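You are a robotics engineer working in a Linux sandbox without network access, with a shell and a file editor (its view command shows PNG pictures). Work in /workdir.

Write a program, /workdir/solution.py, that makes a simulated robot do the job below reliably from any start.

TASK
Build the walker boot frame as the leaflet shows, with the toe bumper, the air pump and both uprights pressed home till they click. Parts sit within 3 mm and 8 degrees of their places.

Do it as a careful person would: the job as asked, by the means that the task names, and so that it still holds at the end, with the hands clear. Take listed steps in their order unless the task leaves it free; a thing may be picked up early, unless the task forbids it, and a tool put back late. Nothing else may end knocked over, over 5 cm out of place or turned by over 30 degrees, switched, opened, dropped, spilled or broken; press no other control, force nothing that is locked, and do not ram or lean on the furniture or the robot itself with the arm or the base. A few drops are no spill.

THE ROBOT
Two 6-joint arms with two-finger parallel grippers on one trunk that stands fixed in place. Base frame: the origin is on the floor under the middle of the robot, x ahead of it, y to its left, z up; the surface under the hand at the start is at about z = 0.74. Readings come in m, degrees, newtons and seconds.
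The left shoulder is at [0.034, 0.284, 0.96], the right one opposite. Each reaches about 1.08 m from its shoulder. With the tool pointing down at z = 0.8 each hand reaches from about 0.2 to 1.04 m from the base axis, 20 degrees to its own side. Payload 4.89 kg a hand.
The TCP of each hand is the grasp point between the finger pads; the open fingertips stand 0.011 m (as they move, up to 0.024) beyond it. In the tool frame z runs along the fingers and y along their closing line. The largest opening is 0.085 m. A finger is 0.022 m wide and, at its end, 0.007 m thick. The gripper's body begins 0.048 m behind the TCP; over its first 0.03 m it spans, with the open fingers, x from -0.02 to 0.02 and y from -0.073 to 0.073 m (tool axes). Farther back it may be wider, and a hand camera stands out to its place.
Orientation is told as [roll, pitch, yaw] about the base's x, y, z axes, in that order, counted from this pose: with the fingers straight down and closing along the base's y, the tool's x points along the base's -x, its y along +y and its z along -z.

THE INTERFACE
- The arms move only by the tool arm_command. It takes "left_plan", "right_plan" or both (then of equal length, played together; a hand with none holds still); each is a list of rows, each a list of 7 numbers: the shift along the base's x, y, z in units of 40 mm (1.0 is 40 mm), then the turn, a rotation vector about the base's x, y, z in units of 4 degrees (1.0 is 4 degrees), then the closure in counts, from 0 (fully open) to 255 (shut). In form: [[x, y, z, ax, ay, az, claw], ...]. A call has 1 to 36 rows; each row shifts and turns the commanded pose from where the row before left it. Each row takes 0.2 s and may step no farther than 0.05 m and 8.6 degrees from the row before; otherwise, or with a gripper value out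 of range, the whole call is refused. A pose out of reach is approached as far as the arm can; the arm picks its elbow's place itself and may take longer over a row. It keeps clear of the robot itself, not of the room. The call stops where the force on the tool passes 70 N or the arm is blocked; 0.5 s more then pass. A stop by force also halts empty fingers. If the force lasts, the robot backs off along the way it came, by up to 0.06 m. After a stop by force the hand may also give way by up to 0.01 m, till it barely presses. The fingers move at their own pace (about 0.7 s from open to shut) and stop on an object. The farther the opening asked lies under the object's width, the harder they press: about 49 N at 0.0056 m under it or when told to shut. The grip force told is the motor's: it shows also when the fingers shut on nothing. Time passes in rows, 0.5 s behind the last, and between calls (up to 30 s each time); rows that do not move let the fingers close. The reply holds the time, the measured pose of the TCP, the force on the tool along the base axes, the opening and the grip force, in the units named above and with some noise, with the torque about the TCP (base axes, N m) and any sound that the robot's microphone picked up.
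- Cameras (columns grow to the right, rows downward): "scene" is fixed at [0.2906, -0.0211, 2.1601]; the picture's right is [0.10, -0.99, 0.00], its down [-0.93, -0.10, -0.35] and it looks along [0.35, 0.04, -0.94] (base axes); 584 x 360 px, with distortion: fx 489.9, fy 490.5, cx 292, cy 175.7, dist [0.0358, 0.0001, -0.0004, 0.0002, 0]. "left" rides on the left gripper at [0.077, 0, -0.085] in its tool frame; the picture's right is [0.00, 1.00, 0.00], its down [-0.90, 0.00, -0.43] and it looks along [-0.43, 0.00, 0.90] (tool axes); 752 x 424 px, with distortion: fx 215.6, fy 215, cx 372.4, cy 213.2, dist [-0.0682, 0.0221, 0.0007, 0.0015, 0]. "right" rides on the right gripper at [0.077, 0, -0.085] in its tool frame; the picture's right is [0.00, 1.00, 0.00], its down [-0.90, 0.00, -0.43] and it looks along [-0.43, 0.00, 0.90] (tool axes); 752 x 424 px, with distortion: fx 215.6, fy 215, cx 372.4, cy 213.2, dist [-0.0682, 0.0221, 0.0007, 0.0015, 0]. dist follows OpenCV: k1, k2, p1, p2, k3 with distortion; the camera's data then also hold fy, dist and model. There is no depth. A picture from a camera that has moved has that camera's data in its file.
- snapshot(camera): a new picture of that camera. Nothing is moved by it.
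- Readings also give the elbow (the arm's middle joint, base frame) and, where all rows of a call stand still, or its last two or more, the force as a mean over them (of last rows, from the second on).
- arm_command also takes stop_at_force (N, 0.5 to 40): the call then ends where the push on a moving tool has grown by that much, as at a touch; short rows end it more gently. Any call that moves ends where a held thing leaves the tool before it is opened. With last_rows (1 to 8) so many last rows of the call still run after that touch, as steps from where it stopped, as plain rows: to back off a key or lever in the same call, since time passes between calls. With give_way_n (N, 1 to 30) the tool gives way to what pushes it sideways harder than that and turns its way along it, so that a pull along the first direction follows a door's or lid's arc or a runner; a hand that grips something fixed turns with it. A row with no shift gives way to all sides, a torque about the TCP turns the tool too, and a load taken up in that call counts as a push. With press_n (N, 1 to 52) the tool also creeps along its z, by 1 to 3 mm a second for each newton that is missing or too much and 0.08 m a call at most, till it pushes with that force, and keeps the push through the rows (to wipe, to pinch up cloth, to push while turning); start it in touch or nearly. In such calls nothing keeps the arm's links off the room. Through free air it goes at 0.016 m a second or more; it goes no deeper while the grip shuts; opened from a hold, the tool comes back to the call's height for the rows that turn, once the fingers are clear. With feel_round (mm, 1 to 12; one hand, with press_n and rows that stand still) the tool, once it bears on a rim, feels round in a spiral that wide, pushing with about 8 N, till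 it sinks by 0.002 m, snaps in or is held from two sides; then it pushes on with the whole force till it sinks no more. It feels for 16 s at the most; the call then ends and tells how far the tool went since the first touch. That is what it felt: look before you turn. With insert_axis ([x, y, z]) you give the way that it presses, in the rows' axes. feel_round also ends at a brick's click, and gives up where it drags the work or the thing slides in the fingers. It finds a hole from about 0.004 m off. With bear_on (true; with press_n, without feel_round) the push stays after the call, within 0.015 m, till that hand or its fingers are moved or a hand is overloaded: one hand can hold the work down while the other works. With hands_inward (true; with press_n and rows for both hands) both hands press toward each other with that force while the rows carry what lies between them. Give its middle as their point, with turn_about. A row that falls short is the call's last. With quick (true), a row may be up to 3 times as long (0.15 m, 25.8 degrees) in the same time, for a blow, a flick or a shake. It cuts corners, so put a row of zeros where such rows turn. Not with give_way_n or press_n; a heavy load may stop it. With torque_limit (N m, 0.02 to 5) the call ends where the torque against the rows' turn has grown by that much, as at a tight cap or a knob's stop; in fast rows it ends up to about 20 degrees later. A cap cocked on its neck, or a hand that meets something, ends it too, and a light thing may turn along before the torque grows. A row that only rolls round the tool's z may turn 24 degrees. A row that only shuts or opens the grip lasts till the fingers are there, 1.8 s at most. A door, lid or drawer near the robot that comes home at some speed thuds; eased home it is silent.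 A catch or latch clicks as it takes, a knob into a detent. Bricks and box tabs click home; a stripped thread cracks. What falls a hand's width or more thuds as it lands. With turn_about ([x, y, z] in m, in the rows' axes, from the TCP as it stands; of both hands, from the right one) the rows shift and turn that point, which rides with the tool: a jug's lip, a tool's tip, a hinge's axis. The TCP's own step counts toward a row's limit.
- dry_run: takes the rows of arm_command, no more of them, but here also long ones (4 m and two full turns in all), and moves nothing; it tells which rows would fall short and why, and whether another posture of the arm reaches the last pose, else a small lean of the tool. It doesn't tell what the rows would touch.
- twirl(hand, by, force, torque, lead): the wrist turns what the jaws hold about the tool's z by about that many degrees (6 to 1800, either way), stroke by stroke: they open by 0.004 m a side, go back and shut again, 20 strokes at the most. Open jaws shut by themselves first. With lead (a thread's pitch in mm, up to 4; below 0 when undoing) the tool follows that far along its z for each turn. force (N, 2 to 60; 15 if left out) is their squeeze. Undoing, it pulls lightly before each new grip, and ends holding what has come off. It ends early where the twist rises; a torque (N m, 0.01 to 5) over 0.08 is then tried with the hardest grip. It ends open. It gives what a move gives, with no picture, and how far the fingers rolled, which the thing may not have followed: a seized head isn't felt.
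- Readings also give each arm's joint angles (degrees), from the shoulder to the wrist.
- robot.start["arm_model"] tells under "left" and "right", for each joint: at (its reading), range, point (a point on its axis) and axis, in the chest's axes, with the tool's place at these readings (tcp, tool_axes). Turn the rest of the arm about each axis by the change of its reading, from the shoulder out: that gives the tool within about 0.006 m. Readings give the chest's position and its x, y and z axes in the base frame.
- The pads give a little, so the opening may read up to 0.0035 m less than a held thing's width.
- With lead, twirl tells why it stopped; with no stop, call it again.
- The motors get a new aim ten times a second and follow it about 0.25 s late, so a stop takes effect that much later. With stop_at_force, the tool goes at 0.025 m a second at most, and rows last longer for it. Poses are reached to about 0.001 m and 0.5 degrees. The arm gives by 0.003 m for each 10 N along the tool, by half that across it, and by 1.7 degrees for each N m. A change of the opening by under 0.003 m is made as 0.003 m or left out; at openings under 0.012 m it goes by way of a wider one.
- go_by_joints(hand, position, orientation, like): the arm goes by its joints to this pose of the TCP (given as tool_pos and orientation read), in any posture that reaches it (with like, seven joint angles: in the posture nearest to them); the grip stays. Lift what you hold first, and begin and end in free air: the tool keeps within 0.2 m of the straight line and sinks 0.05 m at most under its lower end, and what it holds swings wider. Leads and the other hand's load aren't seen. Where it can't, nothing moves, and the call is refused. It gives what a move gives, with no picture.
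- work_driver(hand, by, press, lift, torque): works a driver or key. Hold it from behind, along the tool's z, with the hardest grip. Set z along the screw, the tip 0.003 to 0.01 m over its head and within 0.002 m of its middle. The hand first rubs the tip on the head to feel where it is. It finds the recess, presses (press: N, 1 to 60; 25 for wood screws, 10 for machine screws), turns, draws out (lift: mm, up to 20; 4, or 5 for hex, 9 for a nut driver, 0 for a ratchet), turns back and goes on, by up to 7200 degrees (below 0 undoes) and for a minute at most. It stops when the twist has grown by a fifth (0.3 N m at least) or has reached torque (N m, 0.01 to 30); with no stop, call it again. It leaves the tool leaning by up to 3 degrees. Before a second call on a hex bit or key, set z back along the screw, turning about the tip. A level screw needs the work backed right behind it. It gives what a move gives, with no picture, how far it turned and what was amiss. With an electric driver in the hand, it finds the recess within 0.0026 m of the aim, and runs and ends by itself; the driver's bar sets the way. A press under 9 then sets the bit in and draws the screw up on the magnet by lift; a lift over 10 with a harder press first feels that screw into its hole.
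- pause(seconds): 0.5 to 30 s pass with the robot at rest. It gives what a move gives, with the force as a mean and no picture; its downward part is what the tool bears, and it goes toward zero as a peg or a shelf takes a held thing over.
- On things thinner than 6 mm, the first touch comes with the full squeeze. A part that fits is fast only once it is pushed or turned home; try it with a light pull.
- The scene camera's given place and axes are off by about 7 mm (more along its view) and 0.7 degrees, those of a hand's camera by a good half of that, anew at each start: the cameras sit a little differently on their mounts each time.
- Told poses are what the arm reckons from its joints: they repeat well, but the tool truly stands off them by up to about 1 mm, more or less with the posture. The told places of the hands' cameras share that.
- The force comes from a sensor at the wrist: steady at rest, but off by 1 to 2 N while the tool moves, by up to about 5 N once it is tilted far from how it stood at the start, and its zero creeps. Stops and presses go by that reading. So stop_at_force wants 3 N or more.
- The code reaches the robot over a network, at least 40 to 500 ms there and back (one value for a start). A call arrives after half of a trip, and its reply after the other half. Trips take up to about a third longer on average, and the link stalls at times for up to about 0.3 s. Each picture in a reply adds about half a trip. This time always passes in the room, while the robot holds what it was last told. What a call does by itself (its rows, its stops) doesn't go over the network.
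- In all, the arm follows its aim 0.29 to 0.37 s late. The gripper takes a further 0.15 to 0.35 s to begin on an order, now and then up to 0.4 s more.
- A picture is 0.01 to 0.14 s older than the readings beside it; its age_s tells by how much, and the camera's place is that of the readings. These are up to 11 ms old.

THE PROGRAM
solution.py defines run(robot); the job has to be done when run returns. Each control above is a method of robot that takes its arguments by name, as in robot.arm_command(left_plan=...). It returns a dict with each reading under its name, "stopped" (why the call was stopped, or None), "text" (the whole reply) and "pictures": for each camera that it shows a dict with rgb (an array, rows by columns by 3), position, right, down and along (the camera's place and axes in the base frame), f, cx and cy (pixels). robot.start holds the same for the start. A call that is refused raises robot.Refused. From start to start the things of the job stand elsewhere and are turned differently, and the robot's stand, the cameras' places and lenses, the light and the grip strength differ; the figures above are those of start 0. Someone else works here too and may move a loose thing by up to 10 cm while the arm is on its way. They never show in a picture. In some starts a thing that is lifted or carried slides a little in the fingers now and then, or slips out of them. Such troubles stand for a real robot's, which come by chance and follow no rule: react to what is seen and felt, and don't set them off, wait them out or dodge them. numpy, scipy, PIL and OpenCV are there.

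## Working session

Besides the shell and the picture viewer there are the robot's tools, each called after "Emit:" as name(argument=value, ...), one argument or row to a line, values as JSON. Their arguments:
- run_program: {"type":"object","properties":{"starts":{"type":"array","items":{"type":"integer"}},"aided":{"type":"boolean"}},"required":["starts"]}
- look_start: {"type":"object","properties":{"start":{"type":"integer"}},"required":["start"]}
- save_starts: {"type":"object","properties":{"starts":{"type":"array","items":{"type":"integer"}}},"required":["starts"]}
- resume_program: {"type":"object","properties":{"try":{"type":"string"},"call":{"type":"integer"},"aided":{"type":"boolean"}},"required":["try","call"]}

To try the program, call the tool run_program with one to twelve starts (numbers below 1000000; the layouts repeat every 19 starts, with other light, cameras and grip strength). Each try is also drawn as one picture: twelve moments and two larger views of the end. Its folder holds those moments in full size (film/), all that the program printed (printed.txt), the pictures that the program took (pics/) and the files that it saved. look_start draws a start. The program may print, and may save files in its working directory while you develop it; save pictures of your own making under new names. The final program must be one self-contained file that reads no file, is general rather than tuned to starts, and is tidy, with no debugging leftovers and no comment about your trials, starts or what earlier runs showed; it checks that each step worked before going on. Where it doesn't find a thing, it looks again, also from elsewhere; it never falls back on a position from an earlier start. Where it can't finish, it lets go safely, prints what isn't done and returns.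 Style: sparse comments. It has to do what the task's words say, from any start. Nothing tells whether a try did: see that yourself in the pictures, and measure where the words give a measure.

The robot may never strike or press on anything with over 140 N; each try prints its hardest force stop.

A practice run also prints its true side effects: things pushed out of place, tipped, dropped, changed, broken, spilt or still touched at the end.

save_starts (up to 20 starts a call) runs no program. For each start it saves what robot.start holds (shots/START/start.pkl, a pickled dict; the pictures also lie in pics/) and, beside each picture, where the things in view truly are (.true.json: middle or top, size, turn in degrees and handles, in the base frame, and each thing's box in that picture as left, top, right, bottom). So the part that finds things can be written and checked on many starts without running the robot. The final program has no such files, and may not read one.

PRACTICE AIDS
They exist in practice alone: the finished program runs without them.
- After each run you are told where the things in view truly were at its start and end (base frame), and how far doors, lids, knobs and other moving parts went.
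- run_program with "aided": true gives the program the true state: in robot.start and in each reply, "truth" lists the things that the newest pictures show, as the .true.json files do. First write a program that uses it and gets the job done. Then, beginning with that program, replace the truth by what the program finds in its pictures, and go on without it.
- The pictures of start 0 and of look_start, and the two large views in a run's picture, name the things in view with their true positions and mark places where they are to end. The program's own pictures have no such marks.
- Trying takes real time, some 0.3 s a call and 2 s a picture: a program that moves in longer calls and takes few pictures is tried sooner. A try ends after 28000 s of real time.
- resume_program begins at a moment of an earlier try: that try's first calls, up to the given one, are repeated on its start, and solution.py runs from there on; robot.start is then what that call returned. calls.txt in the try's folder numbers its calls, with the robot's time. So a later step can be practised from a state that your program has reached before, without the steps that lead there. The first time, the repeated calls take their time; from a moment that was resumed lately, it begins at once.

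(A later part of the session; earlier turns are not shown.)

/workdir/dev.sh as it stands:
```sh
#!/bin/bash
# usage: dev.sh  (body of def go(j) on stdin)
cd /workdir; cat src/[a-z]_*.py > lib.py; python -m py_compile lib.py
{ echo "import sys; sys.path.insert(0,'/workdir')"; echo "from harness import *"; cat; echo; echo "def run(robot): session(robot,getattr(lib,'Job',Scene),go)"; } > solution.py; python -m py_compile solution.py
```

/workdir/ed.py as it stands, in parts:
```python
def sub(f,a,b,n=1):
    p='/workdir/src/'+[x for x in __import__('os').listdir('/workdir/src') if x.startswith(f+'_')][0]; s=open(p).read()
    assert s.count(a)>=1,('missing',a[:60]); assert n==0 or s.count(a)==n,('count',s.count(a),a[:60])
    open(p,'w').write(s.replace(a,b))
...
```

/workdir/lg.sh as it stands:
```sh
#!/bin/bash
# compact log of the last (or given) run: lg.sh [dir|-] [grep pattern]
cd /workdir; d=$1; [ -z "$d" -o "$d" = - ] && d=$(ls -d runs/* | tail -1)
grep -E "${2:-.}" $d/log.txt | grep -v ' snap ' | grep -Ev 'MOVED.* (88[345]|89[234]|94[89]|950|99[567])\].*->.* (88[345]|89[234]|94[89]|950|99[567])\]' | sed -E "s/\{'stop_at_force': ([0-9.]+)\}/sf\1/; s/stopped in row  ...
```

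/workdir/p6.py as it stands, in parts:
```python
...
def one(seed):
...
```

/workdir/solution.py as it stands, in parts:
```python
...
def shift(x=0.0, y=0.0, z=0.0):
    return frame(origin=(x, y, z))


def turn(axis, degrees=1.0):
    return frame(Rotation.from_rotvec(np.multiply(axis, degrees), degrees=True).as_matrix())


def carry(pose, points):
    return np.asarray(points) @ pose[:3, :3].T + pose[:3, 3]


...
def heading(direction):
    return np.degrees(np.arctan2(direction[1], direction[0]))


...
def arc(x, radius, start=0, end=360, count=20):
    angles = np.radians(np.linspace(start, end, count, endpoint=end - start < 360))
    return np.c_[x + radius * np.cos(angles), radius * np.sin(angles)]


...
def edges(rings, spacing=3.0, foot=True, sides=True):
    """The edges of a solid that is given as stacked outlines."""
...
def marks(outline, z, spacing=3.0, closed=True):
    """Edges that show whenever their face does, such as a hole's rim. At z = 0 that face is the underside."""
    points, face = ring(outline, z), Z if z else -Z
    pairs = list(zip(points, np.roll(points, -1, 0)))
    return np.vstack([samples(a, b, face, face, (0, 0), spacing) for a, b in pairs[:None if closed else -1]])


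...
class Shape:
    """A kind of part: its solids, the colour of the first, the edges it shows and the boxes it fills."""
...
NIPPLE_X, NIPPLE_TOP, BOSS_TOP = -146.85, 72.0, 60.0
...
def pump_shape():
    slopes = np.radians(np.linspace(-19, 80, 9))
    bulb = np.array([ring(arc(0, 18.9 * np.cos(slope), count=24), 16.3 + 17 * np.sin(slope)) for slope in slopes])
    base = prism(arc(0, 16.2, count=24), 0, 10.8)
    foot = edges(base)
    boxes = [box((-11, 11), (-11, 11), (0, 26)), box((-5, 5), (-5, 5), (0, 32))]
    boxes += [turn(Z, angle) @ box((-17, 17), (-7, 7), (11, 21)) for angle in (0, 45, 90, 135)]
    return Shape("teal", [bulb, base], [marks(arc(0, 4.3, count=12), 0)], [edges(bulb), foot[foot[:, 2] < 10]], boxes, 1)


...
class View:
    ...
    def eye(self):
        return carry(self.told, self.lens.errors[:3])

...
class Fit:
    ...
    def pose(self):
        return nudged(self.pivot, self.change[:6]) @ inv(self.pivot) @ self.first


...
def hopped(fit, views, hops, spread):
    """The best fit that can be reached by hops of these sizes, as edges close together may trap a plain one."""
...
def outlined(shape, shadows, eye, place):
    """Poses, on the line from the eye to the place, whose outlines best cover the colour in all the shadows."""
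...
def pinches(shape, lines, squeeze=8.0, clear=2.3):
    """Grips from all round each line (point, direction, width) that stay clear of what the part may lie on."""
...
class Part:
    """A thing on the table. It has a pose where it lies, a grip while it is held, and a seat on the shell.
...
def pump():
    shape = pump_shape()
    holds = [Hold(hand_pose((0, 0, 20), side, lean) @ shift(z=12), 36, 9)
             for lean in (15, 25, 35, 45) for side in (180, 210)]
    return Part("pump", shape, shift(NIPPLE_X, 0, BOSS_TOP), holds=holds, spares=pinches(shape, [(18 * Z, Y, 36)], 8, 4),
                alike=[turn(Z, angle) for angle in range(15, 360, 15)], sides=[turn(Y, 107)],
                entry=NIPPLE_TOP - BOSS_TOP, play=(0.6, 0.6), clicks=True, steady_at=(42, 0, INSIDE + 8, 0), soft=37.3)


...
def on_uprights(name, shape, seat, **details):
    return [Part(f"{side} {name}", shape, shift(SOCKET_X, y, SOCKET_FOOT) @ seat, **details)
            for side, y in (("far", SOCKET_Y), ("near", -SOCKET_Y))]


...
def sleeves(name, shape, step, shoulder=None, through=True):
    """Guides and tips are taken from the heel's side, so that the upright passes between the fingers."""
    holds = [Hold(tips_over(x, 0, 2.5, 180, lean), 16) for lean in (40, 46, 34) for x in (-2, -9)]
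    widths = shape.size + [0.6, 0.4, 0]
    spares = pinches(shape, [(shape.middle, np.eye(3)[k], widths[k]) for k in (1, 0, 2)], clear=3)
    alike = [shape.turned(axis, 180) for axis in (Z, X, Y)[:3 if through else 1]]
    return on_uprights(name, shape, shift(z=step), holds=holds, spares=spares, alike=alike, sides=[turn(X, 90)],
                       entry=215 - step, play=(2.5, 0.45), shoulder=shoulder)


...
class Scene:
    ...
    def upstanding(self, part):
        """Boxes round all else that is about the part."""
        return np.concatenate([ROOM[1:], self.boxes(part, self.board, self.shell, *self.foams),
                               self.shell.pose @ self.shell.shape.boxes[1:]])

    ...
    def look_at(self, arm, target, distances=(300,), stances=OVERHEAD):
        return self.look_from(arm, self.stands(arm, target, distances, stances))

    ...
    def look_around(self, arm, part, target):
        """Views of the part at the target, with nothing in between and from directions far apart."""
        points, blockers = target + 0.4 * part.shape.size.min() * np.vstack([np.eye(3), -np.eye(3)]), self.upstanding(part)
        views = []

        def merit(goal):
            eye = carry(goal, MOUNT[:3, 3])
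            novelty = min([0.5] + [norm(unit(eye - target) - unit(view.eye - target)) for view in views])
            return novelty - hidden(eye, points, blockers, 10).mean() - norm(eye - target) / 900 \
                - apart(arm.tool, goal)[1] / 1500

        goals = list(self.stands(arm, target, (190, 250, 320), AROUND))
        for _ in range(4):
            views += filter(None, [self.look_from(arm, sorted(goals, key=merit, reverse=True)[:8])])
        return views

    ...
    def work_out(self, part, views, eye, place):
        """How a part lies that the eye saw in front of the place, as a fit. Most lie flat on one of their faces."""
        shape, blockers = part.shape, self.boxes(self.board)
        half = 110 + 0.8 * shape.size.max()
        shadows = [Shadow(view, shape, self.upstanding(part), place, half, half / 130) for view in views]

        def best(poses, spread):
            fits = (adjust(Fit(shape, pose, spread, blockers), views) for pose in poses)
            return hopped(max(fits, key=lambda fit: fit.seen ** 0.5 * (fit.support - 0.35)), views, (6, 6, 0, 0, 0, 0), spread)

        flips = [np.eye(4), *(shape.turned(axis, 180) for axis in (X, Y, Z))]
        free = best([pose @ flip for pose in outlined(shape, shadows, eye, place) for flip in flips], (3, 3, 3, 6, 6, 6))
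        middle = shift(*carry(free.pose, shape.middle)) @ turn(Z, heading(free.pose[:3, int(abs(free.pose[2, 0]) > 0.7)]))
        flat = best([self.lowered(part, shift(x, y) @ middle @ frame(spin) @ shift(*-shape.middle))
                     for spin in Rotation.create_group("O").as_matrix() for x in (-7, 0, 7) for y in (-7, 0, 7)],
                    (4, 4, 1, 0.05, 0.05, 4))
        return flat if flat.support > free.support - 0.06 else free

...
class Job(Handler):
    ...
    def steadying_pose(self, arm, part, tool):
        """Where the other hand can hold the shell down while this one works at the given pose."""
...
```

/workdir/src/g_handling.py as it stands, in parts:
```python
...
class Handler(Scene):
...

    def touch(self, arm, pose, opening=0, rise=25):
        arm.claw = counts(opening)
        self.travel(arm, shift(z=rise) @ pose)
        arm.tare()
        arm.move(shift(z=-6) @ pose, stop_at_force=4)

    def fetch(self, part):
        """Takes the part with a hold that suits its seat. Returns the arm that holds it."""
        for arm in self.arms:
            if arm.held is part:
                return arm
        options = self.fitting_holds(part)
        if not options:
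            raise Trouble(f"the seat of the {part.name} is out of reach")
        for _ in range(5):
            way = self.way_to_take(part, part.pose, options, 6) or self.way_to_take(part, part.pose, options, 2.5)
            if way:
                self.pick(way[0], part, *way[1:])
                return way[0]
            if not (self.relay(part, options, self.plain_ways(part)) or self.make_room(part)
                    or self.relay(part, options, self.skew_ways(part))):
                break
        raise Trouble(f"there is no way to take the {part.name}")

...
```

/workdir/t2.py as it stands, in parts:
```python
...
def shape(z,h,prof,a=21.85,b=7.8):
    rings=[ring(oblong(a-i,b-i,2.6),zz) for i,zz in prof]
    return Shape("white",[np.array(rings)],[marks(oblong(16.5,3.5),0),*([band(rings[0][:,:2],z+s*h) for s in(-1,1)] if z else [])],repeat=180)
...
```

```bash
cd /workdir && cat src/h_job.py; cat harness.py
```

```text
# ---------------------------------------------------------------- the work

AT_SEAT = (1.5, 1.5, 0.4, 0.1, 0.1, 0.4)


class Job(Handler):

    def workable(self, pose, margin):
        """Whether every step could be done with the shell at this pose."""
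        actual, todo = self.shell.pose, [part for part in self.steps if not part.placed]
        self.shell.pose = pose
        try:
            for part in todo:
                options = self.fitting_holds(part)
                if not options or part in self.uprights and not self.way_to_take(part, part.home, options, margin):
                    return False
                arm, hold = options[0]
                if part.steady_at and self.steadying_pose(arm, part, pose @ part.seat @ hold.tool) is None:
                    return False
                part.placed = True
            return True
        finally:
            self.shell.pose = actual
            for part in todo:
                part.placed = False

    def shell_place(self):
        """A pose for the shell in which the arms reach all its seats, and to which the way is free."""
        shell, others = self.shell, self.boxes(self.shell, *self.fitted())
        start = shell.settled()
        offsets = itertools.product(range(-20, 21, 10), range(-60, 61, 15), (0, 4, -4))
        poses = [shift(895 + x, 80 + y, TABLE) @ turn(Z, -78 + yaw)
                 for x, y, yaw in sorted(offsets, key=lambda by: norm(np.multiply(by, (1, 0.5, 3))))]
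        for (margin, brush), pose in itertools.product(((8, 0), (4, 0), (3, 30)), poses):
            rooms = [gap(stepped(start, share * stride(start, pose)) @ shell.shape.boxes, others)
                     for share in np.linspace(0, 1, 7)]
            if rooms[-1] > margin and min(rooms) + brush > min(margin, rooms[0] - 1) and self.workable(pose, margin):
                return pose
        raise Trouble("there is no place for the shell")

    def draw_shell(self, shell):
        """Draws the shell by its near socket to where the arms can work on it."""
        arm, goal = self.left, self.shell_place()
        if max(np.divide(apart(shell.pose, goal), (5, 2))) < 1:
            return
        holds = [Hold(tips_over(SOCKET_X, -SOCKET_Y, 73, 180, lean), 18.9, spare=10) for lean in (0, 15, 30, 45)]
        hold = next((hold for hold in holds if all(arm.solve(shift(8, 0, z) @ pose @ hold.tool) is not None
                                                   for pose in (shell.pose, goal) for z in (0, 55))), None)
        if hold is None or self.uprights[1].placed:
            raise Trouble("the shell cannot be taken hold of")
        self.pick(arm, shell, hold, shell.pose)
        arm.step(3 * Z)
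        arm.move(shift(z=3) @ goal @ inv(shell.grip), pace=12)
        arm.step(-3 * Z)
        self.release(arm, hold.open)
        arm.step(55 * Z)
        self.refit(shell, [self.look(arm)], LOOSELY)
        if not self.workable(shell.pose, 2.5):
            raise Trouble("the shell has not come to its place")

    def steadying_pose(self, arm, part, tool):
        """Where the other hand can hold the shell down while this one works at the given pose."""
        helper, (*point, end) = self.other(arm), part.steady_at
        busy = np.concatenate([arm.body(arm.solve(shift(z=z) @ tool), 55) for z in (0, part.entry + 30)])
        for lean, side in itertools.product((0, 10, 20, 30, 40), (0, 30) if end else (0, -30, -60, -90)):
            pose = self.shell.pose @ Hold(tips_over(*point, end + side, lean), 0).tool
            joints = helper.solve(pose)
            if joints is not None and helper.solve(shift(z=25) @ pose) is not None:
                body = helper.body(joints, 0)
                if gap(body, busy) > 15 and gap(shift(z=4) @ body, self.boxes(part)) > 1:
                    return pose
        return None

    def steady(self, arm, part):
        """The other hand comes to rest on the shell, so that this does not rock while the part is pressed in."""
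        tool = self.shell.pose @ part.seated_tool
        reached = all(arm.solve(shift(z=z) @ tool) is not None for z in (0, part.entry + 30))
        pose = self.steadying_pose(arm, part, tool) if reached else None
        if pose is None:
            raise Trouble("no hand can hold the shell down")
        self.touch(self.other(arm), pose)
        self.other(arm).bear(12)

    def post(self, part):
        return self.uprights[int(part.seat[1, 3] < 0)]

    def fit_post(self, part, view, spread):
        """How the upright under the part stands off its reckoned pose, as a fit."""
        post = self.post(part)
        stand = self.where(post)
        blockers = np.concatenate([self.boxes(post), *self.carried()])
        return adjust(Fit(post.shape, stand, spread, blockers, stand @ shift(x=200)), [view])

    def hover(self, part, height):
        return shift(z=part.entry + height) @ self.shell.pose @ part.seated_tool

    def choose_slant(self, arm, part):
        """Foam that droops in the fingers is left as slanted as the arm's reach needs it."""
        for angle in (0, -2, -4, -6, -8) if part in self.foams else ():
            part.slant = shift(15) @ turn(Y, angle) @ shift(-15)
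            if arm.solve(self.hover(part, 36)) is not None:
                return

    def aim(self, arm, part):
        """Hovers over the seat and measures it and the held part in the same pictures. Returns the seat's pose."""
        views = []
        for height in (32, 13 if part in self.sleeves else 7):
            arm.move(self.hover(part, height), stop_at_force=8)
            views.append(self.look(arm))
            if not self.check_grip(arm, views[-1]) or max(np.divide(apart(inv(part.grip), part.hold.tool), 15)) > 1:
                raise Trouble(f"the {part.name} sits badly in the fingers")
            self.refit(self.shell, views, AT_SEAT, self.shell.pose @ shift(*part.seat[:3, 3]), 0.28)
        seat = self.shell.pose @ part.seat
        if part in self.sleeves:
            self.aim_from_aside(arm, part)
            fit = self.fit_post(part, views[-1], (0.1, 0.1, 0.7, 0.03, 0.2, 0.03))
            seat = fit.pose @ inv(fit.first) @ seat
        return seat

    def aim_from_aside(self, arm, part):
        """The holding hand sees an upright edge on; the other one sees how the part stands along its width."""
        top, facing = carry(self.where(self.post(part)), 215 * X), heading(-self.shell.pose[:3, 1])
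        stances = [(facing + side, lean) for side in (20, 35, 5) for lean in (35, 25, 45)]
        view = self.look_at(self.other(arm), top, [240], stances)
        if view is None:
            return
        view.fingers = np.concatenate([view.tool @ finger_boxes(self.other(arm).opening),
                                       arm.tool @ finger_boxes(arm.opening)])
        post = self.fit_post(part, view, (2, 2, 1, 0.03, 0.03, 0.4))
        seen = post.pose @ inv(post.first) @ arm.tool
        fit = follow(Fit(part.shape, seen @ part.grip, (2, 0.05, 2, 0.03, 1, 0.03), self.boxes(), seen), view)
        if min(post.support, fit.support) > 0.5:
            part.grip = inv(seen) @ fit.pose

    def slide_in(self, arm, part, seat):
        """Lowers the held part to its seat. Returns the height over the seat at which it stops."""
        shell, depth = seat @ inv(part.seat), 6 if part in self.sleeves else 3.5

        def tool(offset, z):
            return shell @ shift(*offset, z) @ part.seated_tool

        def place():
            return (arm.tool[:3, 3] - tool((0, 0), 0)[:3, 3]) @ shell[:3, :3]

        def go(offset, z):
            arm.move(tool(offset, z), stop_at_force=8 if part.clicks else 3.5)
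            if not self.holding(arm):
                raise Trouble(f"the {part.name} is not in the fingers")

        def feel_past(level, play, doubt):
            """Where the part catches on an edge, tries the likeliest offset that is not yet ruled out."""
            offsets = grid([[-3, -3], [3.05, 3.05]], 0.1, 0)[..., :2]
            chance = np.exp(-norm(offsets / doubt, axis=2))
            for _ in range(16):
                odds = cv2.GaussianBlur(chance, (0, 0), 3)
                offset = offsets[np.unravel_index(odds.argmax(), odds.shape)]
                go(offset, level + 3)
                go(offset, level - depth - 5.5)
                if place()[2] < level - depth:
                    return offset
                chance[(abs(offsets - place()[:2]) < play).all(2)] *= 0.07
            raise Trouble(f"the {part.name} does not go on")

        arm.tare()
        offset = feel_past(part.entry, part.play, 0.8)
        if part.shoulder:
            offset = feel_past(part.shoulder, (0.45, 9), (0.7, 0.01))
        go(offset, -3)
        return place()[2]

    def press_home(self, arm, due, helper=None):
        """Presses harder and harder until the clicks are as many as are due. Says whether they came."""
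        for _ in range(16):
            if self.clicks >= due or arm.force[2] > 54:
                break
            if helper:
                helper.bear(np.clip(arm.force[2] + 10, 28, 50))
            arm.lean_on(arm.force[2] + 10)
        arm.bear(0)
        return self.clicks >= due

    def secure(self, first, due):
        """Presses the uprights home again after one has come out of its catch."""
        for post in sorted(set(self.uprights) & set(self.fitted()), key=lambda post: post is not first):
            top = carry(self.where(post), (215 + 4 * self.sleeves[self.uprights.index(post) - 2].placed) * X)
            poses = [Hold(tips_over(*top, heading(-self.shell.pose[:3, 1]), lean), 0).tool for lean in (0, 10, 20, 30)]
            for arm, pose in itertools.product(self.arms, poses):
                if self.clicks < due and all(arm.solve(shift(z=z) @ pose) is not None for z in (0, 25)):
                    self.park(self.other(arm))
                    self.touch(arm, pose)
                    self.press_home(arm, due)
                    arm.step(25 * Z)
                    break
        if self.clicks < due:
            print("An upright was pressed again, but no click was heard.")
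        self.clicks = due

    def pat_down(self, arm, part):
        """Presses foam down on both sides of the pegs."""
        pose = self.where(part) @ Hold(tips_over(15, 0, part.shape.size[2], 180, 7), 18).tool
        self.touch(arm, pose, 18, part.entry + 10)
        arm.bear(7)
        arm.step(45 * Z)

    def seated(self, part, views, within=3.2):
        seat, blockers = self.shell.pose @ part.seat, self.boxes(part)
        fit = adjust(Fit(part.shape, seat, (0.7, 0.7, 3, 0.7, 1.5, 1), blockers), views)
        coloured = part in self.uprights or max(view.tinge(part.shape, fit.pose, blockers) for view in views) > 0
        return coloured and fit.support > 0.45 and norm(fit.change[:3]) < within and norm(fit.change[3:6]) < 5

    def fit_part(self, part):
        arm = self.fetch(part)
        helper = self.other(arm) if part.steady_at else None
        self.choose_slant(arm, part)
        self.travel(arm, self.hover(part, 32))
        if helper:
            self.steady(arm, part)
        seat, due = self.aim(arm, part), self.clicks_due(part)
        try:
            height = self.slide_in(arm, part, seat)
            if height > (5 if part in self.sleeves else 18) or part.clicks and not self.press_home(arm, due, helper):
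                raise Trouble(f"the {part.name} does not go home")
        except Trouble:
            arm.step((self.hover(part, 5)[2, 3] - arm.tool[2, 3]) * Z, 20)
            raise
        self.release(arm, part.hold.width + 4 if part in self.foams else part.hold.open)
        part.placed = True
        arm.step(-45 * arm.tool[:3, 2])
        if helper:
            helper.step(50 * Z)
        if part in self.foams and not self.seated(part, [self.look(arm)], 2):
            self.pat_down(arm, part)
        elif part in self.foams or part.clicks:
            return
        if not self.seated(part, [self.look(arm)]):
            part.placed = False
            raise Trouble(f"the {part.name} is not in its seat")

    def clicks_due(self, *parts):
        return sum(part.clicks for part in {*self.fitted(), *parts})

    def check_shell(self):
        """Follows the shell if it has been moved, looking from well above its uprights."""
        shell, arm = self.shell, self.nearest_arm(self.shell.middle)
        views = [self.look_at(arm, shell.middle, [400], [(side, lean) for lean in (0, 10, 20, 30)]) for side in (190, 120)]
        try:
            self.refit(shell, list(filter(None, views)) or [self.look(arm)], LOOSELY)
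        except Trouble:
            self.locate(shell, shell.middle)

    def recover(self, again):
        """Lifts the hands clear and finds out how things stand. A part that fails 'again' in one grip is taken anew."""
        part, before = self.focus, self.shell.pose
        for arm in self.arms:
            if not self.parked(arm):
                arm.step(30 * Z)
        holder = next((arm for arm in self.arms if arm.held), None)
        kept = holder and self.holding(holder, self.look(holder))
        if kept and not again:
            return
        if kept:
            self.lay_aside(holder)
        elif holder:
            self.release(holder, part.hold.open)
        lost = part is not self.shell and not part.placed
        if lost and part.pose is not None:
            part.last_seen, part.pose = part.middle, None
        self.check_shell()
        if lost:
            self.retrieve(part)
        if part is not self.shell and max(np.divide(apart(before, self.shell.pose), (10, 4))) > 1 \
                and not self.workable(self.shell.pose, 2.5):
            self.draw_shell(self.shell)

    def retrieve(self, part):
        """Finds a part that was lost from sight. It may have fallen into its seat."""
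        seat = self.shell.pose @ part.seat
        middle = carry(seat, part.shape.middle)
        if norm((part.last_seen - middle)[:2]) < 40 and part is next(step for step in self.steps if not step.placed):
            views = self.look_around(self.nearest_arm(middle), part, middle)
            if views and self.seated(part, views):
                part.pose = part.rest = seat
                part.placed = not part.clicks or self.clicks >= self.clicks_due(part)
                return
        self.search(part, part.last_seen)

    def persist(self, step, part):
        self.focus, failed = part, []
        for attempt in range(14):
            try:
                if attempt:
                    self.recover(failed[-2:] == [self.picks] * 2)
                if not part.placed:
                    step(part)
                if self.clicks < self.clicks_due():
                    self.secure(self.post(part), self.clicks_due())
                return
            except Trouble as trouble:
                print(f"Trouble: {trouble}.")
                failed.append(self.picks)
                if failed[-5:] == [self.picks] * 5:
                    break
        raise Trouble(f"the {part.name} could not be put in its place")

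    def build(self):
        self.take_stock()
        self.persist(self.draw_shell, self.shell)
        for part in self.steps:
            self.persist(self.fit_part, part)
            self.shell.shape.colour += " " + part.shape.colour

    def finish(self):
        """Puts down what is still held and takes the hands away."""
        for arm in sorted(self.arms, key=lambda arm: not arm.held):
            try:
                if arm.held:
                    self.lay_aside(arm)
                self.park(arm)
            except Trouble:
                if arm.held:
                    arm.step((TABLE + 20 - arm.tool[2, 3]) * Z, stop_at_force=4)
                    self.release(arm, arm.held.hold.open)
                arm.step(80 * Z)


def run(robot):
    job = Job(robot)
    try:
        job.build()
    except Trouble as trouble:
        print(f"Stopped: {trouble}.")
    job.finish()
    missing = [part.name for part in job.steps if not part.placed]
    print(f"Not fitted: {', '.join(missing)}." if missing else "The walker boot frame is built.")
"""Dev harness: logs calls and fits, checkpoints the job for resume_program."""
import os, sys, pickle, time, glob, traceback
import numpy as np
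import lib
from lib import *
np.set_printoptions(precision=2, suppress=True, linewidth=200)
TRUTH={}; RESUMED=[0]; LOG=None; REC=[]; CALLS=[0]; JOB=[None]; PIC=[0]
def log(*a):
    print(*a,file=LOG,flush=True)
def f(v,n=1): return '['+' '.join(f'{x:.{n}f}' for x in np.ravel(v))+']'
def pp(P): return f(P[:3,3])+f(Rotation.from_matrix(P[:3,:3]).as_euler('xyz',degrees=True))
def short(t):
    if not t: return ''
    return 'TOUCH' if 'changed by as much' in t else 'LEFT-TOOL' if 'left the tool' in t else t
def oth(r,h):
    F=r[('right' if h=='left' else 'left')+'_force']
    return 'other'+f(F,0) if norm(F)>7 else ''
class Spy:
    def __init__(s,r): s.r=r; s.start=r.start; s.Refused=r.Refused; s.truth={}
    def note(s,T,cam,pic):
        j=JOB[0]; held=[a for a in j.arms if a.held]
        for t in T:
            c=np.array(t['centre'])*1000; first=t['name'] not in s.truth; L=s.truth.setdefault(t['name'],[])
            h=[a for a in held if norm(carry(a.tool@a.held.grip,a.held.shape.middle)-c)<45 and a.held.name.split()[-2 if a.held.name.split()[-1] in('wedge','guide') else -1] in t['name']]
            if h:
                a=h[0]; log(f'   truth held {t["name"]} in tool {f(carry(inv(a.tool),c))} mine {f(carry(a.held.grip,a.held.shape.middle))} yaw{t["yaw"]} tilt{t["tilt"]}')
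            elif all(norm(k-c)>2.5 for k in L):
                L.append(c)
                if CALLS[0]>45 or RESUMED[0]: log(f'   truth AT {t["name"]} {f(c,1)} {t["yaw"]:.0f}/{t["tilt"]:.0f}')
        TRUTH[CALLS[0]]=T
    def __getattr__(s,name):
        fn=getattr(s.r,name)
        def call(**k):
            CALLS[0]+=1
            r=fn(**k)
            if name=='snapshot':
                PIC[0]+=1
                for p in r['pictures'].values(): p['n']=CALLS[0]
                log(f'#{CALLS[0]} snap {k["camera"]}')
                if r.get('truth'): s.note(r['truth'],k['camera'],r['pictures'][k['camera']])
                return r
            o={a:b for a,b in k.items() if 'plan' not in a}
            for h in('left','right'):
                if h+'_plan' in k or name=='pause':
                    R=np.array(k.get(h+'_plan',[[0]*7]))
                    extra={a:b for a,b in r.items() if a not in s.start and 'mean' not in a and a!='truth' and 'allow' not in a and 'stopped in' not in a and 'so far' not in a}
                    log(f'#{CALLS[0]} t{r["t"]:.1f} {h[0].upper()} n{len(R)} {f(R[:,:3].sum(0)*40)}{f(R[:,3:6].sum(0)*4,0)} c{int(R[-1,6])} {o or ""} -> {f(np.array(r[h+"_tool_pos"])*1000)} F{f(r[h+"_force"])} T{f(r[h+"_torque"],2)} w{r[h+"_grip_width"]*1000:.1f} g{r[h+"_grasp_force"]:.1f} {short(r["stopped"])} {extra or ""} {oth(r,h)}')
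            return r
        return call
_adjust=lib.adjust
def name_of(shape):
    j=JOB[0]
    for p in (j.parts if j else []):
        if p.shape is shape: return p.name
    return 'insole%.2f'%(shape.size[1]/92) if shape.colour=='navy' else '?'
def spy_adjust(fits,views,*a,**k):
    r=_adjust(fits,views,*a,**k)
    caller=sys._getframe(1).f_code.co_name
    if caller not in('find','<listcomp>','<genexpr>','follow'): record(caller.replace('check_',''),[fits],views)
    return r
def record(caller,fits,views):
    if 1:
        for t in fits:
            log(f'   fit[{caller}] {name_of(t.shape)} v{[v.picture.get("n") for v in views]} sup{t.support:.2f} n{t.seen} tinge{views[-1].tinge(t.shape,t.drawn(t.change),t.blockers):.2f} d{f(t.change,2)} {pp(t.pose)}')
            for v in views:
                REC.append(dict(n=v.picture.get('n'),name=name_of(t.shape),pose=t.drawn(t.change),rigid=t.pose,squash=t.squash,first=t.first,spread=t.spread,pivot=t.pivot,blockers=t.blockers,errors=v.lens.errors.copy(),tints=list(v.lens.tints[-9:]),fingers=v.fingers,caller=caller,meta={a:b for a,b in v.picture.items() if a!='rgb'}))
lib.adjust=spy_adjust
_follow=lib.follow
def spy_follow(fit,view):
    r=_follow(fit,view); record(sys._getframe(1).f_code.co_name.replace('check_',''),[fit],[view])
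    if r is not fit: record('SLID',[r],[view]); log('   slid by',f(stride(inv(view.tool)@fit.first@inv(fit.first)@fit.pivot,inv(view.tool)@r.pose@inv(fit.first)@fit.pivot)))
    return r
lib.follow=spy_follow
lib.print=lambda *a: (log('!!',*a),print(*a))
_find=lib.Scene.find
def spy_find(self,part,views,*a,**k):
    ok=_find(self,part,views,*a,**k)
    log(f'   find {part.name} v{[v.picture.get("n") for v in views]} {pp(part.pose) if ok else None}')
    return ok
lib.Scene.find=spy_find
def spy(name,show=lambda r:r):
    fn=getattr(lib.Job,name,None)
    if fn is None: return
    def w(self,*a,**k):
        t=time.process_time(); tag=' '.join(x.name if hasattr(x,'name') else pp(x.tool) if isinstance(x,Hold) else '' for x in a)
        log('>>',name,tag); r=fn(self,*a,**k)
        if show: log('<<',name,show(r))
        return r
    setattr(lib.Job,name,w)
for n in('pick','relay','steady','aim','aim_from_aside','fit_part','put_down','recover','secure','locate','search','retrieve','lay_aside','pat_down','check_shell','drag'): spy(n,None)
spy('shell_place',pp); spy('slide_in'); spy('press_home'); spy('seated'); spy('work_out',lambda t:f'{pp(t.pose)} sup{t.support:.2f} n{t.seen}')
_wo=lib.Job.work_out
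def work_out(self,part,views,eye,place):
    fit=_wo(self,part,views,eye,place); os.makedirs('/workdir/fallen',exist_ok=True)
    k=part.name.split()[-2 if part.name.split()[-1] in('wedge','guide') else -1]
    T=[t for v in views for t in TRUTH.get(v.picture.get('n'),[]) if k in t['name'] and (k!='upright' or 'tip' not in t['name'])]
    pickle.dump(dict(state=state(self),part=self.parts.index(part),eye=eye,place=place,truth=T,pose=fit.pose,support=fit.support,
        views=[(v.picture,v.lens is self.left.lens,v.fingers) for v in views]),open('/workdir/fallen/%d_%s_%d.pkl'%(time.time(),k,CALLS[0]),'wb'))
    return fit
lib.Job.work_out=work_out
def key(r): return '%.2f_%.4f_%.4f'%(r['t'],r['left_tool_pos'][0],r['right_tool_pos'][1])
def state(job):
    return dict(reply={a:b for a,b in job.reply.items() if a!='pictures'},start=job.first,calls=CALLS[0],parts=[{a:b for a,b in vars(p).items() if a in('pose','grip','placed','rest','hold','slant','home','last_seen')} for p in job.parts],
      arms=[dict(errors=a.lens.errors,tints=a.lens.tints,bias=a.bias,claw=a.claw,held=job.parts.index(a.held) if a.held else None) for a in job.arms],
      rest={a:b for a,b in vars(job).items() if isinstance(b,(bool,float,int,np.ndarray))})
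def save(job,label):
    if label: job.left.send(np.zeros((1,6)))
    S=state(job)
    if not label: return pickle.dump(S,open('crash.pkl','wb'))
    os.makedirs('/workdir/ckpt',exist_ok=True)
    pickle.dump(S,open('/workdir/ckpt/'+key(job.reply)+'.pkl','wb'))
    log(f'== checkpoint {label} call {CALLS[0]}')
def begin(robot,cls):
    global LOG
    LOG=open('log.txt','w'); spy=Spy(robot); CALLS[0]=0; REC.clear()
    if robot.start['t']>0:
        RESUMED[0]=1; k=np.array(key(robot.start).split('_'),float)
        fn=max((n for n in glob.glob('/workdir/ckpt/*.pkl') if (abs(np.array(n[14:-4].split('_'),float)-k)<[.35,.002,.002]).all()),key=os.path.getmtime)
        S=pickle.load(open(fn,'rb')); spy.start=S['start']; job=cls(spy); job.reply=robot.start; CALLS[0]=S['calls']
        for p,d in zip(job.parts,S['parts']): vars(p).update(d)
        for a,d in zip(job.arms,S['arms']):
            a.lens.errors,a.lens.tints,a.bias,a.claw=d['errors'],d['tints'],d['bias'],d['claw']; a.held=job.parts[d['held']] if d['held'] is not None else None
        vars(job).update(S['rest'])
        for p in job.parts:
            if p.home is None and p.pose is not None: p.home=p.settled()
            if p.placed: job.shell.shape.colour+=' '+p.shape.colour
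    else: job=cls(spy)
    job.first={a:b for a,b in spy.start.items()}; JOB[0]=job
    return job
def session(robot,cls,fn):
    job=begin(robot,cls); t=time.process_time()
    try: fn(job)
    except Exception: log(traceback.format_exc()); print(traceback.format_exc()[-120:]); save(job,'')
    pickle.dump(REC,open('fits.pkl','wb')); log('cpu',time.process_time()-t)
```

```bash
cd /workdir && { cat drop2.txt; echo "SEED=1; P=.6; LAST='bumper'; N=lambda p: 0"; } | ./dev.sh && grep checkpoint runs/038_start1026/log.txt; grep checkpoint runs/038_start1032/log.txt
```

```text
== checkpoint stock call 44
== checkpoint shell call 57
== checkpoint insole call 79
== checkpoint green wedge call 101
== checkpoint yellow wedge call 122
== checkpoint red wedge call 143
== checkpoint pump call 185
== checkpoint stock call 44
```

Emit:
resume_program(
  try="038_start1026",
  call=185,
  aided=true,
)

```text
start 1026: the program ran to its end; ended at 467 s after 78 calls; force stops 0; side effects: none; picture: runs/040_start1026/film.png
truly, at the start (base frame, m): boot shell middle [0.902, 0.089, 0.787], turned -94.0 degrees; foam insole middle [0.726, -0.091, 0.762], turned -91.0 degrees; green heel wedge middle [0.802, 0.469, 0.744], turned -98.0 degrees; yellow heel wedge middle [0.906, 0.406, 0.744], turned -115.0 degrees; red heel wedge middle [0.688, 0.439, 0.744], turned -67.0 degrees; wide strap guide middle [0.683, -0.346, 0.754], turned -108.0 degrees; narrow strap guide middle [0.793, -0.314, 0.754], turned -74.0 degrees; upright tip middle [0.961, -0.21, 0.752], turned -101.0 degrees; wide strap guide middle [0.74, -0.333, 0.754], turned -92.0 degrees; narrow strap guide middle [0.852, -0.345, 0.754], turned -102.0 degrees; upright tip middle [0.932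, -0.364, 0.752], turned -125.0 degrees; toe bumper middle [0.884, -0.169, 0.758], turned -96.0 degrees; air pump middle [1.047, 0.268, 0.757], turned -98.0 degrees; boot upright middle [0.695, 0.19, 0.761], turned -1.0 degrees; boot upright middle [0.771, 0.188, 0.761], turned -1.0 degrees; boot parts board middle [0.73, 0.042, 0.749], turned -91.0 degrees
truly, at the end (base frame, m): boot shell middle [0.894, 0.082, 0.787], turned -78.0 degrees; foam insole middle [0.896, 0.075, 0.776], turned -78.0 degrees; green heel wedge middle [0.884, 0.125, 0.784], turned -78.0 degrees; yellow heel wedge middle [0.882, 0.137, 0.793], turned -78.0 degrees; red heel wedge middle [0.88, 0.15, 0.802], turned -78.0 degrees; wide strap guide middle [0.683, -0.346, 0.754], turned -108.0 degrees; narrow strap guide middle [0.793, -0.314, 0.754], turned -74.0 degrees; upright tip middle [0.961, -0.21, 0.752], turned -101.0 degrees; wide strap guide middle [0.74, -0.333, 0.754], turned -92.0 degrees; narrow strap guide middle [0.852, -0.345, 0.754], turned -102.0 degrees; upright tip middle [0.932, -0.364, 0.752], turned -125.0 degrees; toe bumper middle [0.926, -0.063, 0.79], turned -78.0 degrees; air pump middle [0.863, 0.225, 0.817], turned -174.0 degrees; boot upright middle [0.695, 0.19, 0.761], turned -1.0 degrees; boot upright middle [0.771, 0.188, 0.761], turned -1.0 degrees; boot parts board middle [0.73, 0.042, 0.749], turned -91.0 degrees
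```

```bash
cd /workdir && W=170 ./lg.sh runs/040_start1026 '!!|>>|<<|checkpoint|truth AT toe|truth held|cpu'
```

```text
>> fit_part bumper
>> pick right bumper [0 -4.1 37.3][180.0 10.0 -90.0] 
 truth AT toe bumper [873.0 -100.0 758.0] -101/0
!! Trouble: the bumper is not where it was.
>> recover 
>> check_shell 
>> retrieve bumper
>> search bumper 
>> work_out bumper 
<< work_out [872.3 -98.9 740.4][0 0 -101.3] sup0.70 n468
>> fit_part bumper
>> relay bumper 
>> relay bumper 
>> pick left bumper [0.5 -22.9 27.7][171.9 -47.5 101.6] 
 truth held toe bumper in tool [6.0 0.4 25.3] mine [7.3 1.1 23.8] yaw-97.0 tilt6
>> put_down left 
 truth held toe bumper in tool [4.7 -0.9 25.4] mine [7.3 1.1 23.8] yaw-84.0 tilt5
>> search bumper 
 truth AT toe bumper [728.0 25.0 766.0] -85/0
>> work_out bumper 
<< work_out [729.0 25.8 748.0][0 0 -84.6] sup0.83 n455
>> pick right bumper [0 -4.1 37.3][180.0 10.0 -90.0] 
 truth held toe bumper in tool [-1.4 -1.6 20.8] mine [-0.5 -0.2 19.7] yaw-85.0 tilt0
>> steady right bumper
>> aim right bumper
 truth held toe bumper in tool [-1.2 -1.4 21.0] mine [-0.5 0 19.5] yaw-77.0 tilt0
 truth held toe bumper in tool [-1.9 -0.9 20.0] mine [-0.6 0.1 20.0] yaw-78.0 tilt0
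>> slide_in right bumper 
<< slide_in 1.5086297609515078
>> press_home right left
<< press_home True
== checkpoint bumper call 263
cpu 30.448492122
```

```bash
cd /workdir && { cat drop2.txt; echo "SEED=1; P=.6; LAST='insole'; N=lambda p: 0"; } | sed 's/    if not j.surveyed:/    if not j.surveyed: j.take_stock()\n    if 1:/; s/        j.take_stock(); j.persist/        j.persist/' | ./dev.sh && grep -n "surveyed" -A3 solution.py
```

```text
17:    if not j.surveyed: j.take_stock()
18-    if 1:
19-        j.persist(j.draw_shell,j.shell); save(j,'shell')
20-    for p in j.steps:
```

Emit:
resume_program(
  try="038_start1032",
  call=44,
  aided=true,
)

```text
start 1032: the program ran to its end; ended at 177 s after 49 calls; force stops 0; side effects: none; picture: runs/041_start1032/film.png
truly, at the start (base frame, m): boot shell middle [0.912, 0.071, 0.787], turned -83.0 degrees; foam insole middle [0.712, -0.11, 0.762], turned -93.0 degrees; green heel wedge middle [0.786, 0.425, 0.744], turned -94.0 degrees; yellow heel wedge middle [0.889, 0.452, 0.744], turned -98.0 degrees; red heel wedge middle [0.695, 0.355, 0.744], turned -77.0 degrees; wide strap guide middle [0.703, -0.353, 0.754], turned -109.0 degrees; narrow strap guide middle [0.807, -0.309, 0.754], turned -91.0 degrees; upright tip middle [0.854, -0.238, 0.752], turned -76.0 degrees; wide strap guide middle [0.763, -0.358, 0.754], turned -78.0 degrees; narrow strap guide middle [0.851, -0.315, 0.754], turned -111.0 degrees; upright tip middle [0.905, -0.295, 0.752], turned -107.0 degrees; toe bumper middle [0.903, -0.15, 0.758], turned -114.0 degrees; air pump middle [1.009, 0.292, 0.757], turned -108.0 degrees; boot upright middle [0.69, 0.172, 0.761], turned -3.0 degrees; boot upright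 middle [0.766, 0.167, 0.761], turned -3.0 degrees; boot parts board middle [0.72, 0.022, 0.749], turned -93.0 degrees
truly, at the end (base frame, m): boot shell middle [0.895, 0.081, 0.788], turned -78.0 degrees; foam insole middle [0.897, 0.074, 0.776], turned -78.0 degrees; green heel wedge middle [0.786, 0.425, 0.744], turned -94.0 degrees; yellow heel wedge middle [0.889, 0.452, 0.744], turned -98.0 degrees; red heel wedge middle [0.695, 0.355, 0.744], turned -77.0 degrees; wide strap guide middle [0.703, -0.353, 0.754], turned -109.0 degrees; narrow strap guide middle [0.807, -0.309, 0.754], turned -91.0 degrees; upright tip middle [0.854, -0.238, 0.752], turned -76.0 degrees; wide strap guide middle [0.763, -0.358, 0.754], turned -78.0 degrees; narrow strap guide middle [0.851, -0.315, 0.754], turned -111.0 degrees; upright tip middle [0.905, -0.295, 0.752], turned -107.0 degrees; toe bumper middle [0.903, -0.15, 0.758], turned -114.0 degrees; air pump middle [1.009, 0.292, 0.757], turned -108.0 degrees; boot upright middle [0.691, 0.172, 0.761], turned -3.0 degrees; boot upright middle [0.766, 0.167, 0.761], turned -3.0 degrees; boot parts board middle [0.72, 0.022, 0.749], turned -93.0 degrees
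```

```bash
cd /workdir && cat p6.py; awk 'length>120 {print FILENAME": "FNR": "length}' src/*.py; cat ed.py
```

```text
"""p6.py N [why]: small parts fallen into or behind the shell; offline planning"""
import off,time,sys,collections
from p2 import fake
from lib import *
from multiprocessing import Pool
def case(seed):
    rng=np.random.default_rng(seed); j=off.layout(seed%19); j.shell.pose=shift(895,80,740)@turn(Z,-78)
    p=j.sleeves[[0,2,4][seed%3]]
    for q in j.steps[:j.steps.index(p)]: q.placed=True
    k=rng.choice(4,p=[.12,.7,.06,.12]); rot=[np.eye(4),turn(X,90),turn(Y,90),turn(X,180)][k]
    while 1:
        loc=(rng.uniform(-100,110),rng.uniform(-30,30),0) if seed%4 else (rng.uniform(-110,110),rng.uniform(65,120),0)
        at=carry(j.shell.pose,loc)[:2]; yaw=rng.uniform(0,180)
        P=j.lowered(p,shift(*at)@turn(Z,yaw-78)@rot@shift(*-p.shape.middle))
        if gap(P@p.shape.boxes,j.upstanding(p))>0 and gap(P@p.shape.boxes,j.boxes(p))>-1: break
    p.pose=p.rest=P
    return j,p,'%d %s %s at(%.0f,%.0f) yaw%.0f'%(seed,p.name[4:8],['up','side','end','down'][k],*loc[:2],yaw)
def one(seed):
    j,p,tag=case(seed); log=fake(j); t=time.process_time()
    try: j.fetch(p); return 'push' if 'push' in ''.join(log) else 'ok',tag,time.process_time()-t
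    except Trouble: pass
    c=collections.Counter()
    for h,al,a in itertools.product(p.spares,p.alike,j.arms):
        T=p.pose@al@h.tool
        if T[2,2]>-.45 or abs(T[2,1])>.6: continue
        U,B=j.ground(p),j.upstanding(p)
        if not all(gap(b,U,0)>-1 and gap(b,B,3)>1.5 for b in (shift(*z*approach(T))@T@gripper_boxes(h.open) for z in (0,20,60,100,140))): continue
        c['reach' if a.solve(T) is None or a.solve(shift(*50*approach(T))@T) is None else 'arm' if not j.fits(a,T,h,1.5,p) else 'sight' if not j.can_take(a,p.pose@al,h,1.5,p) else 'good']+=1
    return 'bad',tag+' '+str(dict(c))+''.join(log),time.process_time()-t
if __name__=='__main__':
    with Pool(2) as P: R=P.map(one,range(int(sys.argv[1])),1)
    if 'why' in sys.argv: print(*[t for r,t,_ in R if r=='bad'],sep='\n')
    print('inside',collections.Counter(r for i,(r,*_) in enumerate(R) if i%4),'behind',collections.Counter(r for i,(r,*_) in enumerate(R) if not i%4),'cpu max %.0f'%max(r[2] for r in R))
src/b_shapes.py: 168: 121
src/e_parts.py: 117: 121
src/f_scene.py: 114: 123
src/f_scene.py: 184: 127
src/f_scene.py: 187: 121
src/f_scene.py: 188: 122
src/h_job.py: 245: 123
def sub(f,a,b,n=1):
    p='/workdir/src/'+[x for x in __import__('os').listdir('/workdir/src') if x.startswith(f+'_')][0]; s=open(p).read()
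    assert s.count(a)>=1,('missing',a[:60]); assert n==0 or s.count(a)==n,('count',s.count(a),a[:60])
    open(p,'w').write(s.replace(a,b))
def between(f,a,b,new):
    p='/workdir/src/'+[x for x in __import__('os').listdir('/workdir/src') if x.startswith(f+'_')][0]; s=open(p).read()
    i=s.index(a); k=s.index(b,i+1) if b else len(s); open(p,'w').write(s[:i]+new+s[k:])
```

```bash
cd /workdir && export OMP_NUM_THREADS=1 && cp -r src src_v5 && python - <<'E'
from ed import *
sub('e','''    return on_uprights(name, shape, shift(z=step), holds=holds, spares=spares, alike=alike, sides=[turn(X, 90)],
                       entry=215 - step, play=(2.5, 0.45), shoulder=shoulder)''','''    sides = [turn(X, angle) for angle in (90, 180)[:1 if through else 2]]
    return on_uprights(name, shape, shift(z=step), holds=holds, spares=spares, alike=alike, sides=sides,
                       entry=215 - step, play=(2.5, 0.45), shoulder=shoulder)''')
sub('b','''    return Shape("teal", [bulb, base], [marks(arc(0, 4.3, count=12), 0)], [edges(bulb), foot[foot[:, 2] < 10]], boxes, 1)''',
'''    lines = [edges(bulb), foot[foot[:, 2] < 10]]
    return Shape("teal", [bulb, base], [marks(arc(0, 4.3, count=12), 0)], lines, boxes, repeat=1)''')
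sub('e','''    return Part("pump", shape, shift(NIPPLE_X, 0, BOSS_TOP), holds=holds, spares=pinches(shape, [(18 * Z, Y, 36)], 8, 4),
''','''    spares = pinches(shape, [(18 * Z, Y, 36)], 8, 4)
    return Part("pump", shape, shift(NIPPLE_X, 0, BOSS_TOP), holds=holds, spares=spares,
''')
sub('f','''        points, blockers = target + 0.4 * part.shape.size.min() * np.vstack([np.eye(3), -np.eye(3)]), self.upstanding(part)
        views = []
''','''        points = target + 0.4 * part.shape.size.min() * np.vstack([np.eye(3), -np.eye(3)])
        blockers, views = self.upstanding(part), []
''')
sub('f','''            return hopped(max(fits, key=lambda fit: fit.seen ** 0.5 * (fit.support - 0.35)), views, (6, 6, 0, 0, 0, 0), spread)
''','''            likeliest = max(fits, key=lambda fit: fit.seen ** 0.5 * (fit.support - 0.35))
            return hopped(likeliest, views, (6, 6, 0, 0, 0, 0), spread)
''')
sub('f','''        free = best([pose @ flip for pose in outlined(shape, shadows, eye, place) for flip in flips], (3, 3, 3, 6, 6, 6))
        middle = shift(*carry(free.pose, shape.middle)) @ turn(Z, heading(free.pose[:3, int(abs(free.pose[2, 0]) > 0.7)]))
''','''        guesses = [pose @ flip for pose in outlined(shape, shadows, eye, place) for flip in flips]
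        free = best(guesses, (3, 3, 3, 6, 6, 6))
        level_axis = free.pose[:3, int(abs(free.pose[2, 0]) > 0.7)]
        middle = shift(*carry(free.pose, shape.middle)) @ turn(Z, heading(level_axis))
''')
sub('h','''        views = [self.look_at(arm, shell.middle, [400], [(side, lean) for lean in (0, 10, 20, 30)]) for side in (190, 120)]
''','''        views = [self.look_at(arm, shell.middle, [400], [(side, lean) for lean in (0, 10, 20, 30)])
                 for side in (190, 120)]
''')
# touch is only used by the job
s=open('src/g_handling.py').read()
i=s.index('    def touch('); k=s.index('    def fetch(')
t=s[i:k]; open('src/g_handling.py','w').write(s[:i]+s[k:])
sub('h','    def steadying_pose(',t+'    def steadying_pose(')
E
./build.sh && awk 'length>120 {print FILENAME": "FNR": "length}' src/*.py; python -m pyflakes solution.py 2>&1 | head; python - <<'E'
import p6
print(p6.one(41))
E
```

```text
python3.13: No module named pyflakes
('ok', '41 tip down at(61,-22) yaw149', 11.80807345)
```

```bash
cd /workdir && ./dev.sh < full.txt
```

```text
(no output)
```

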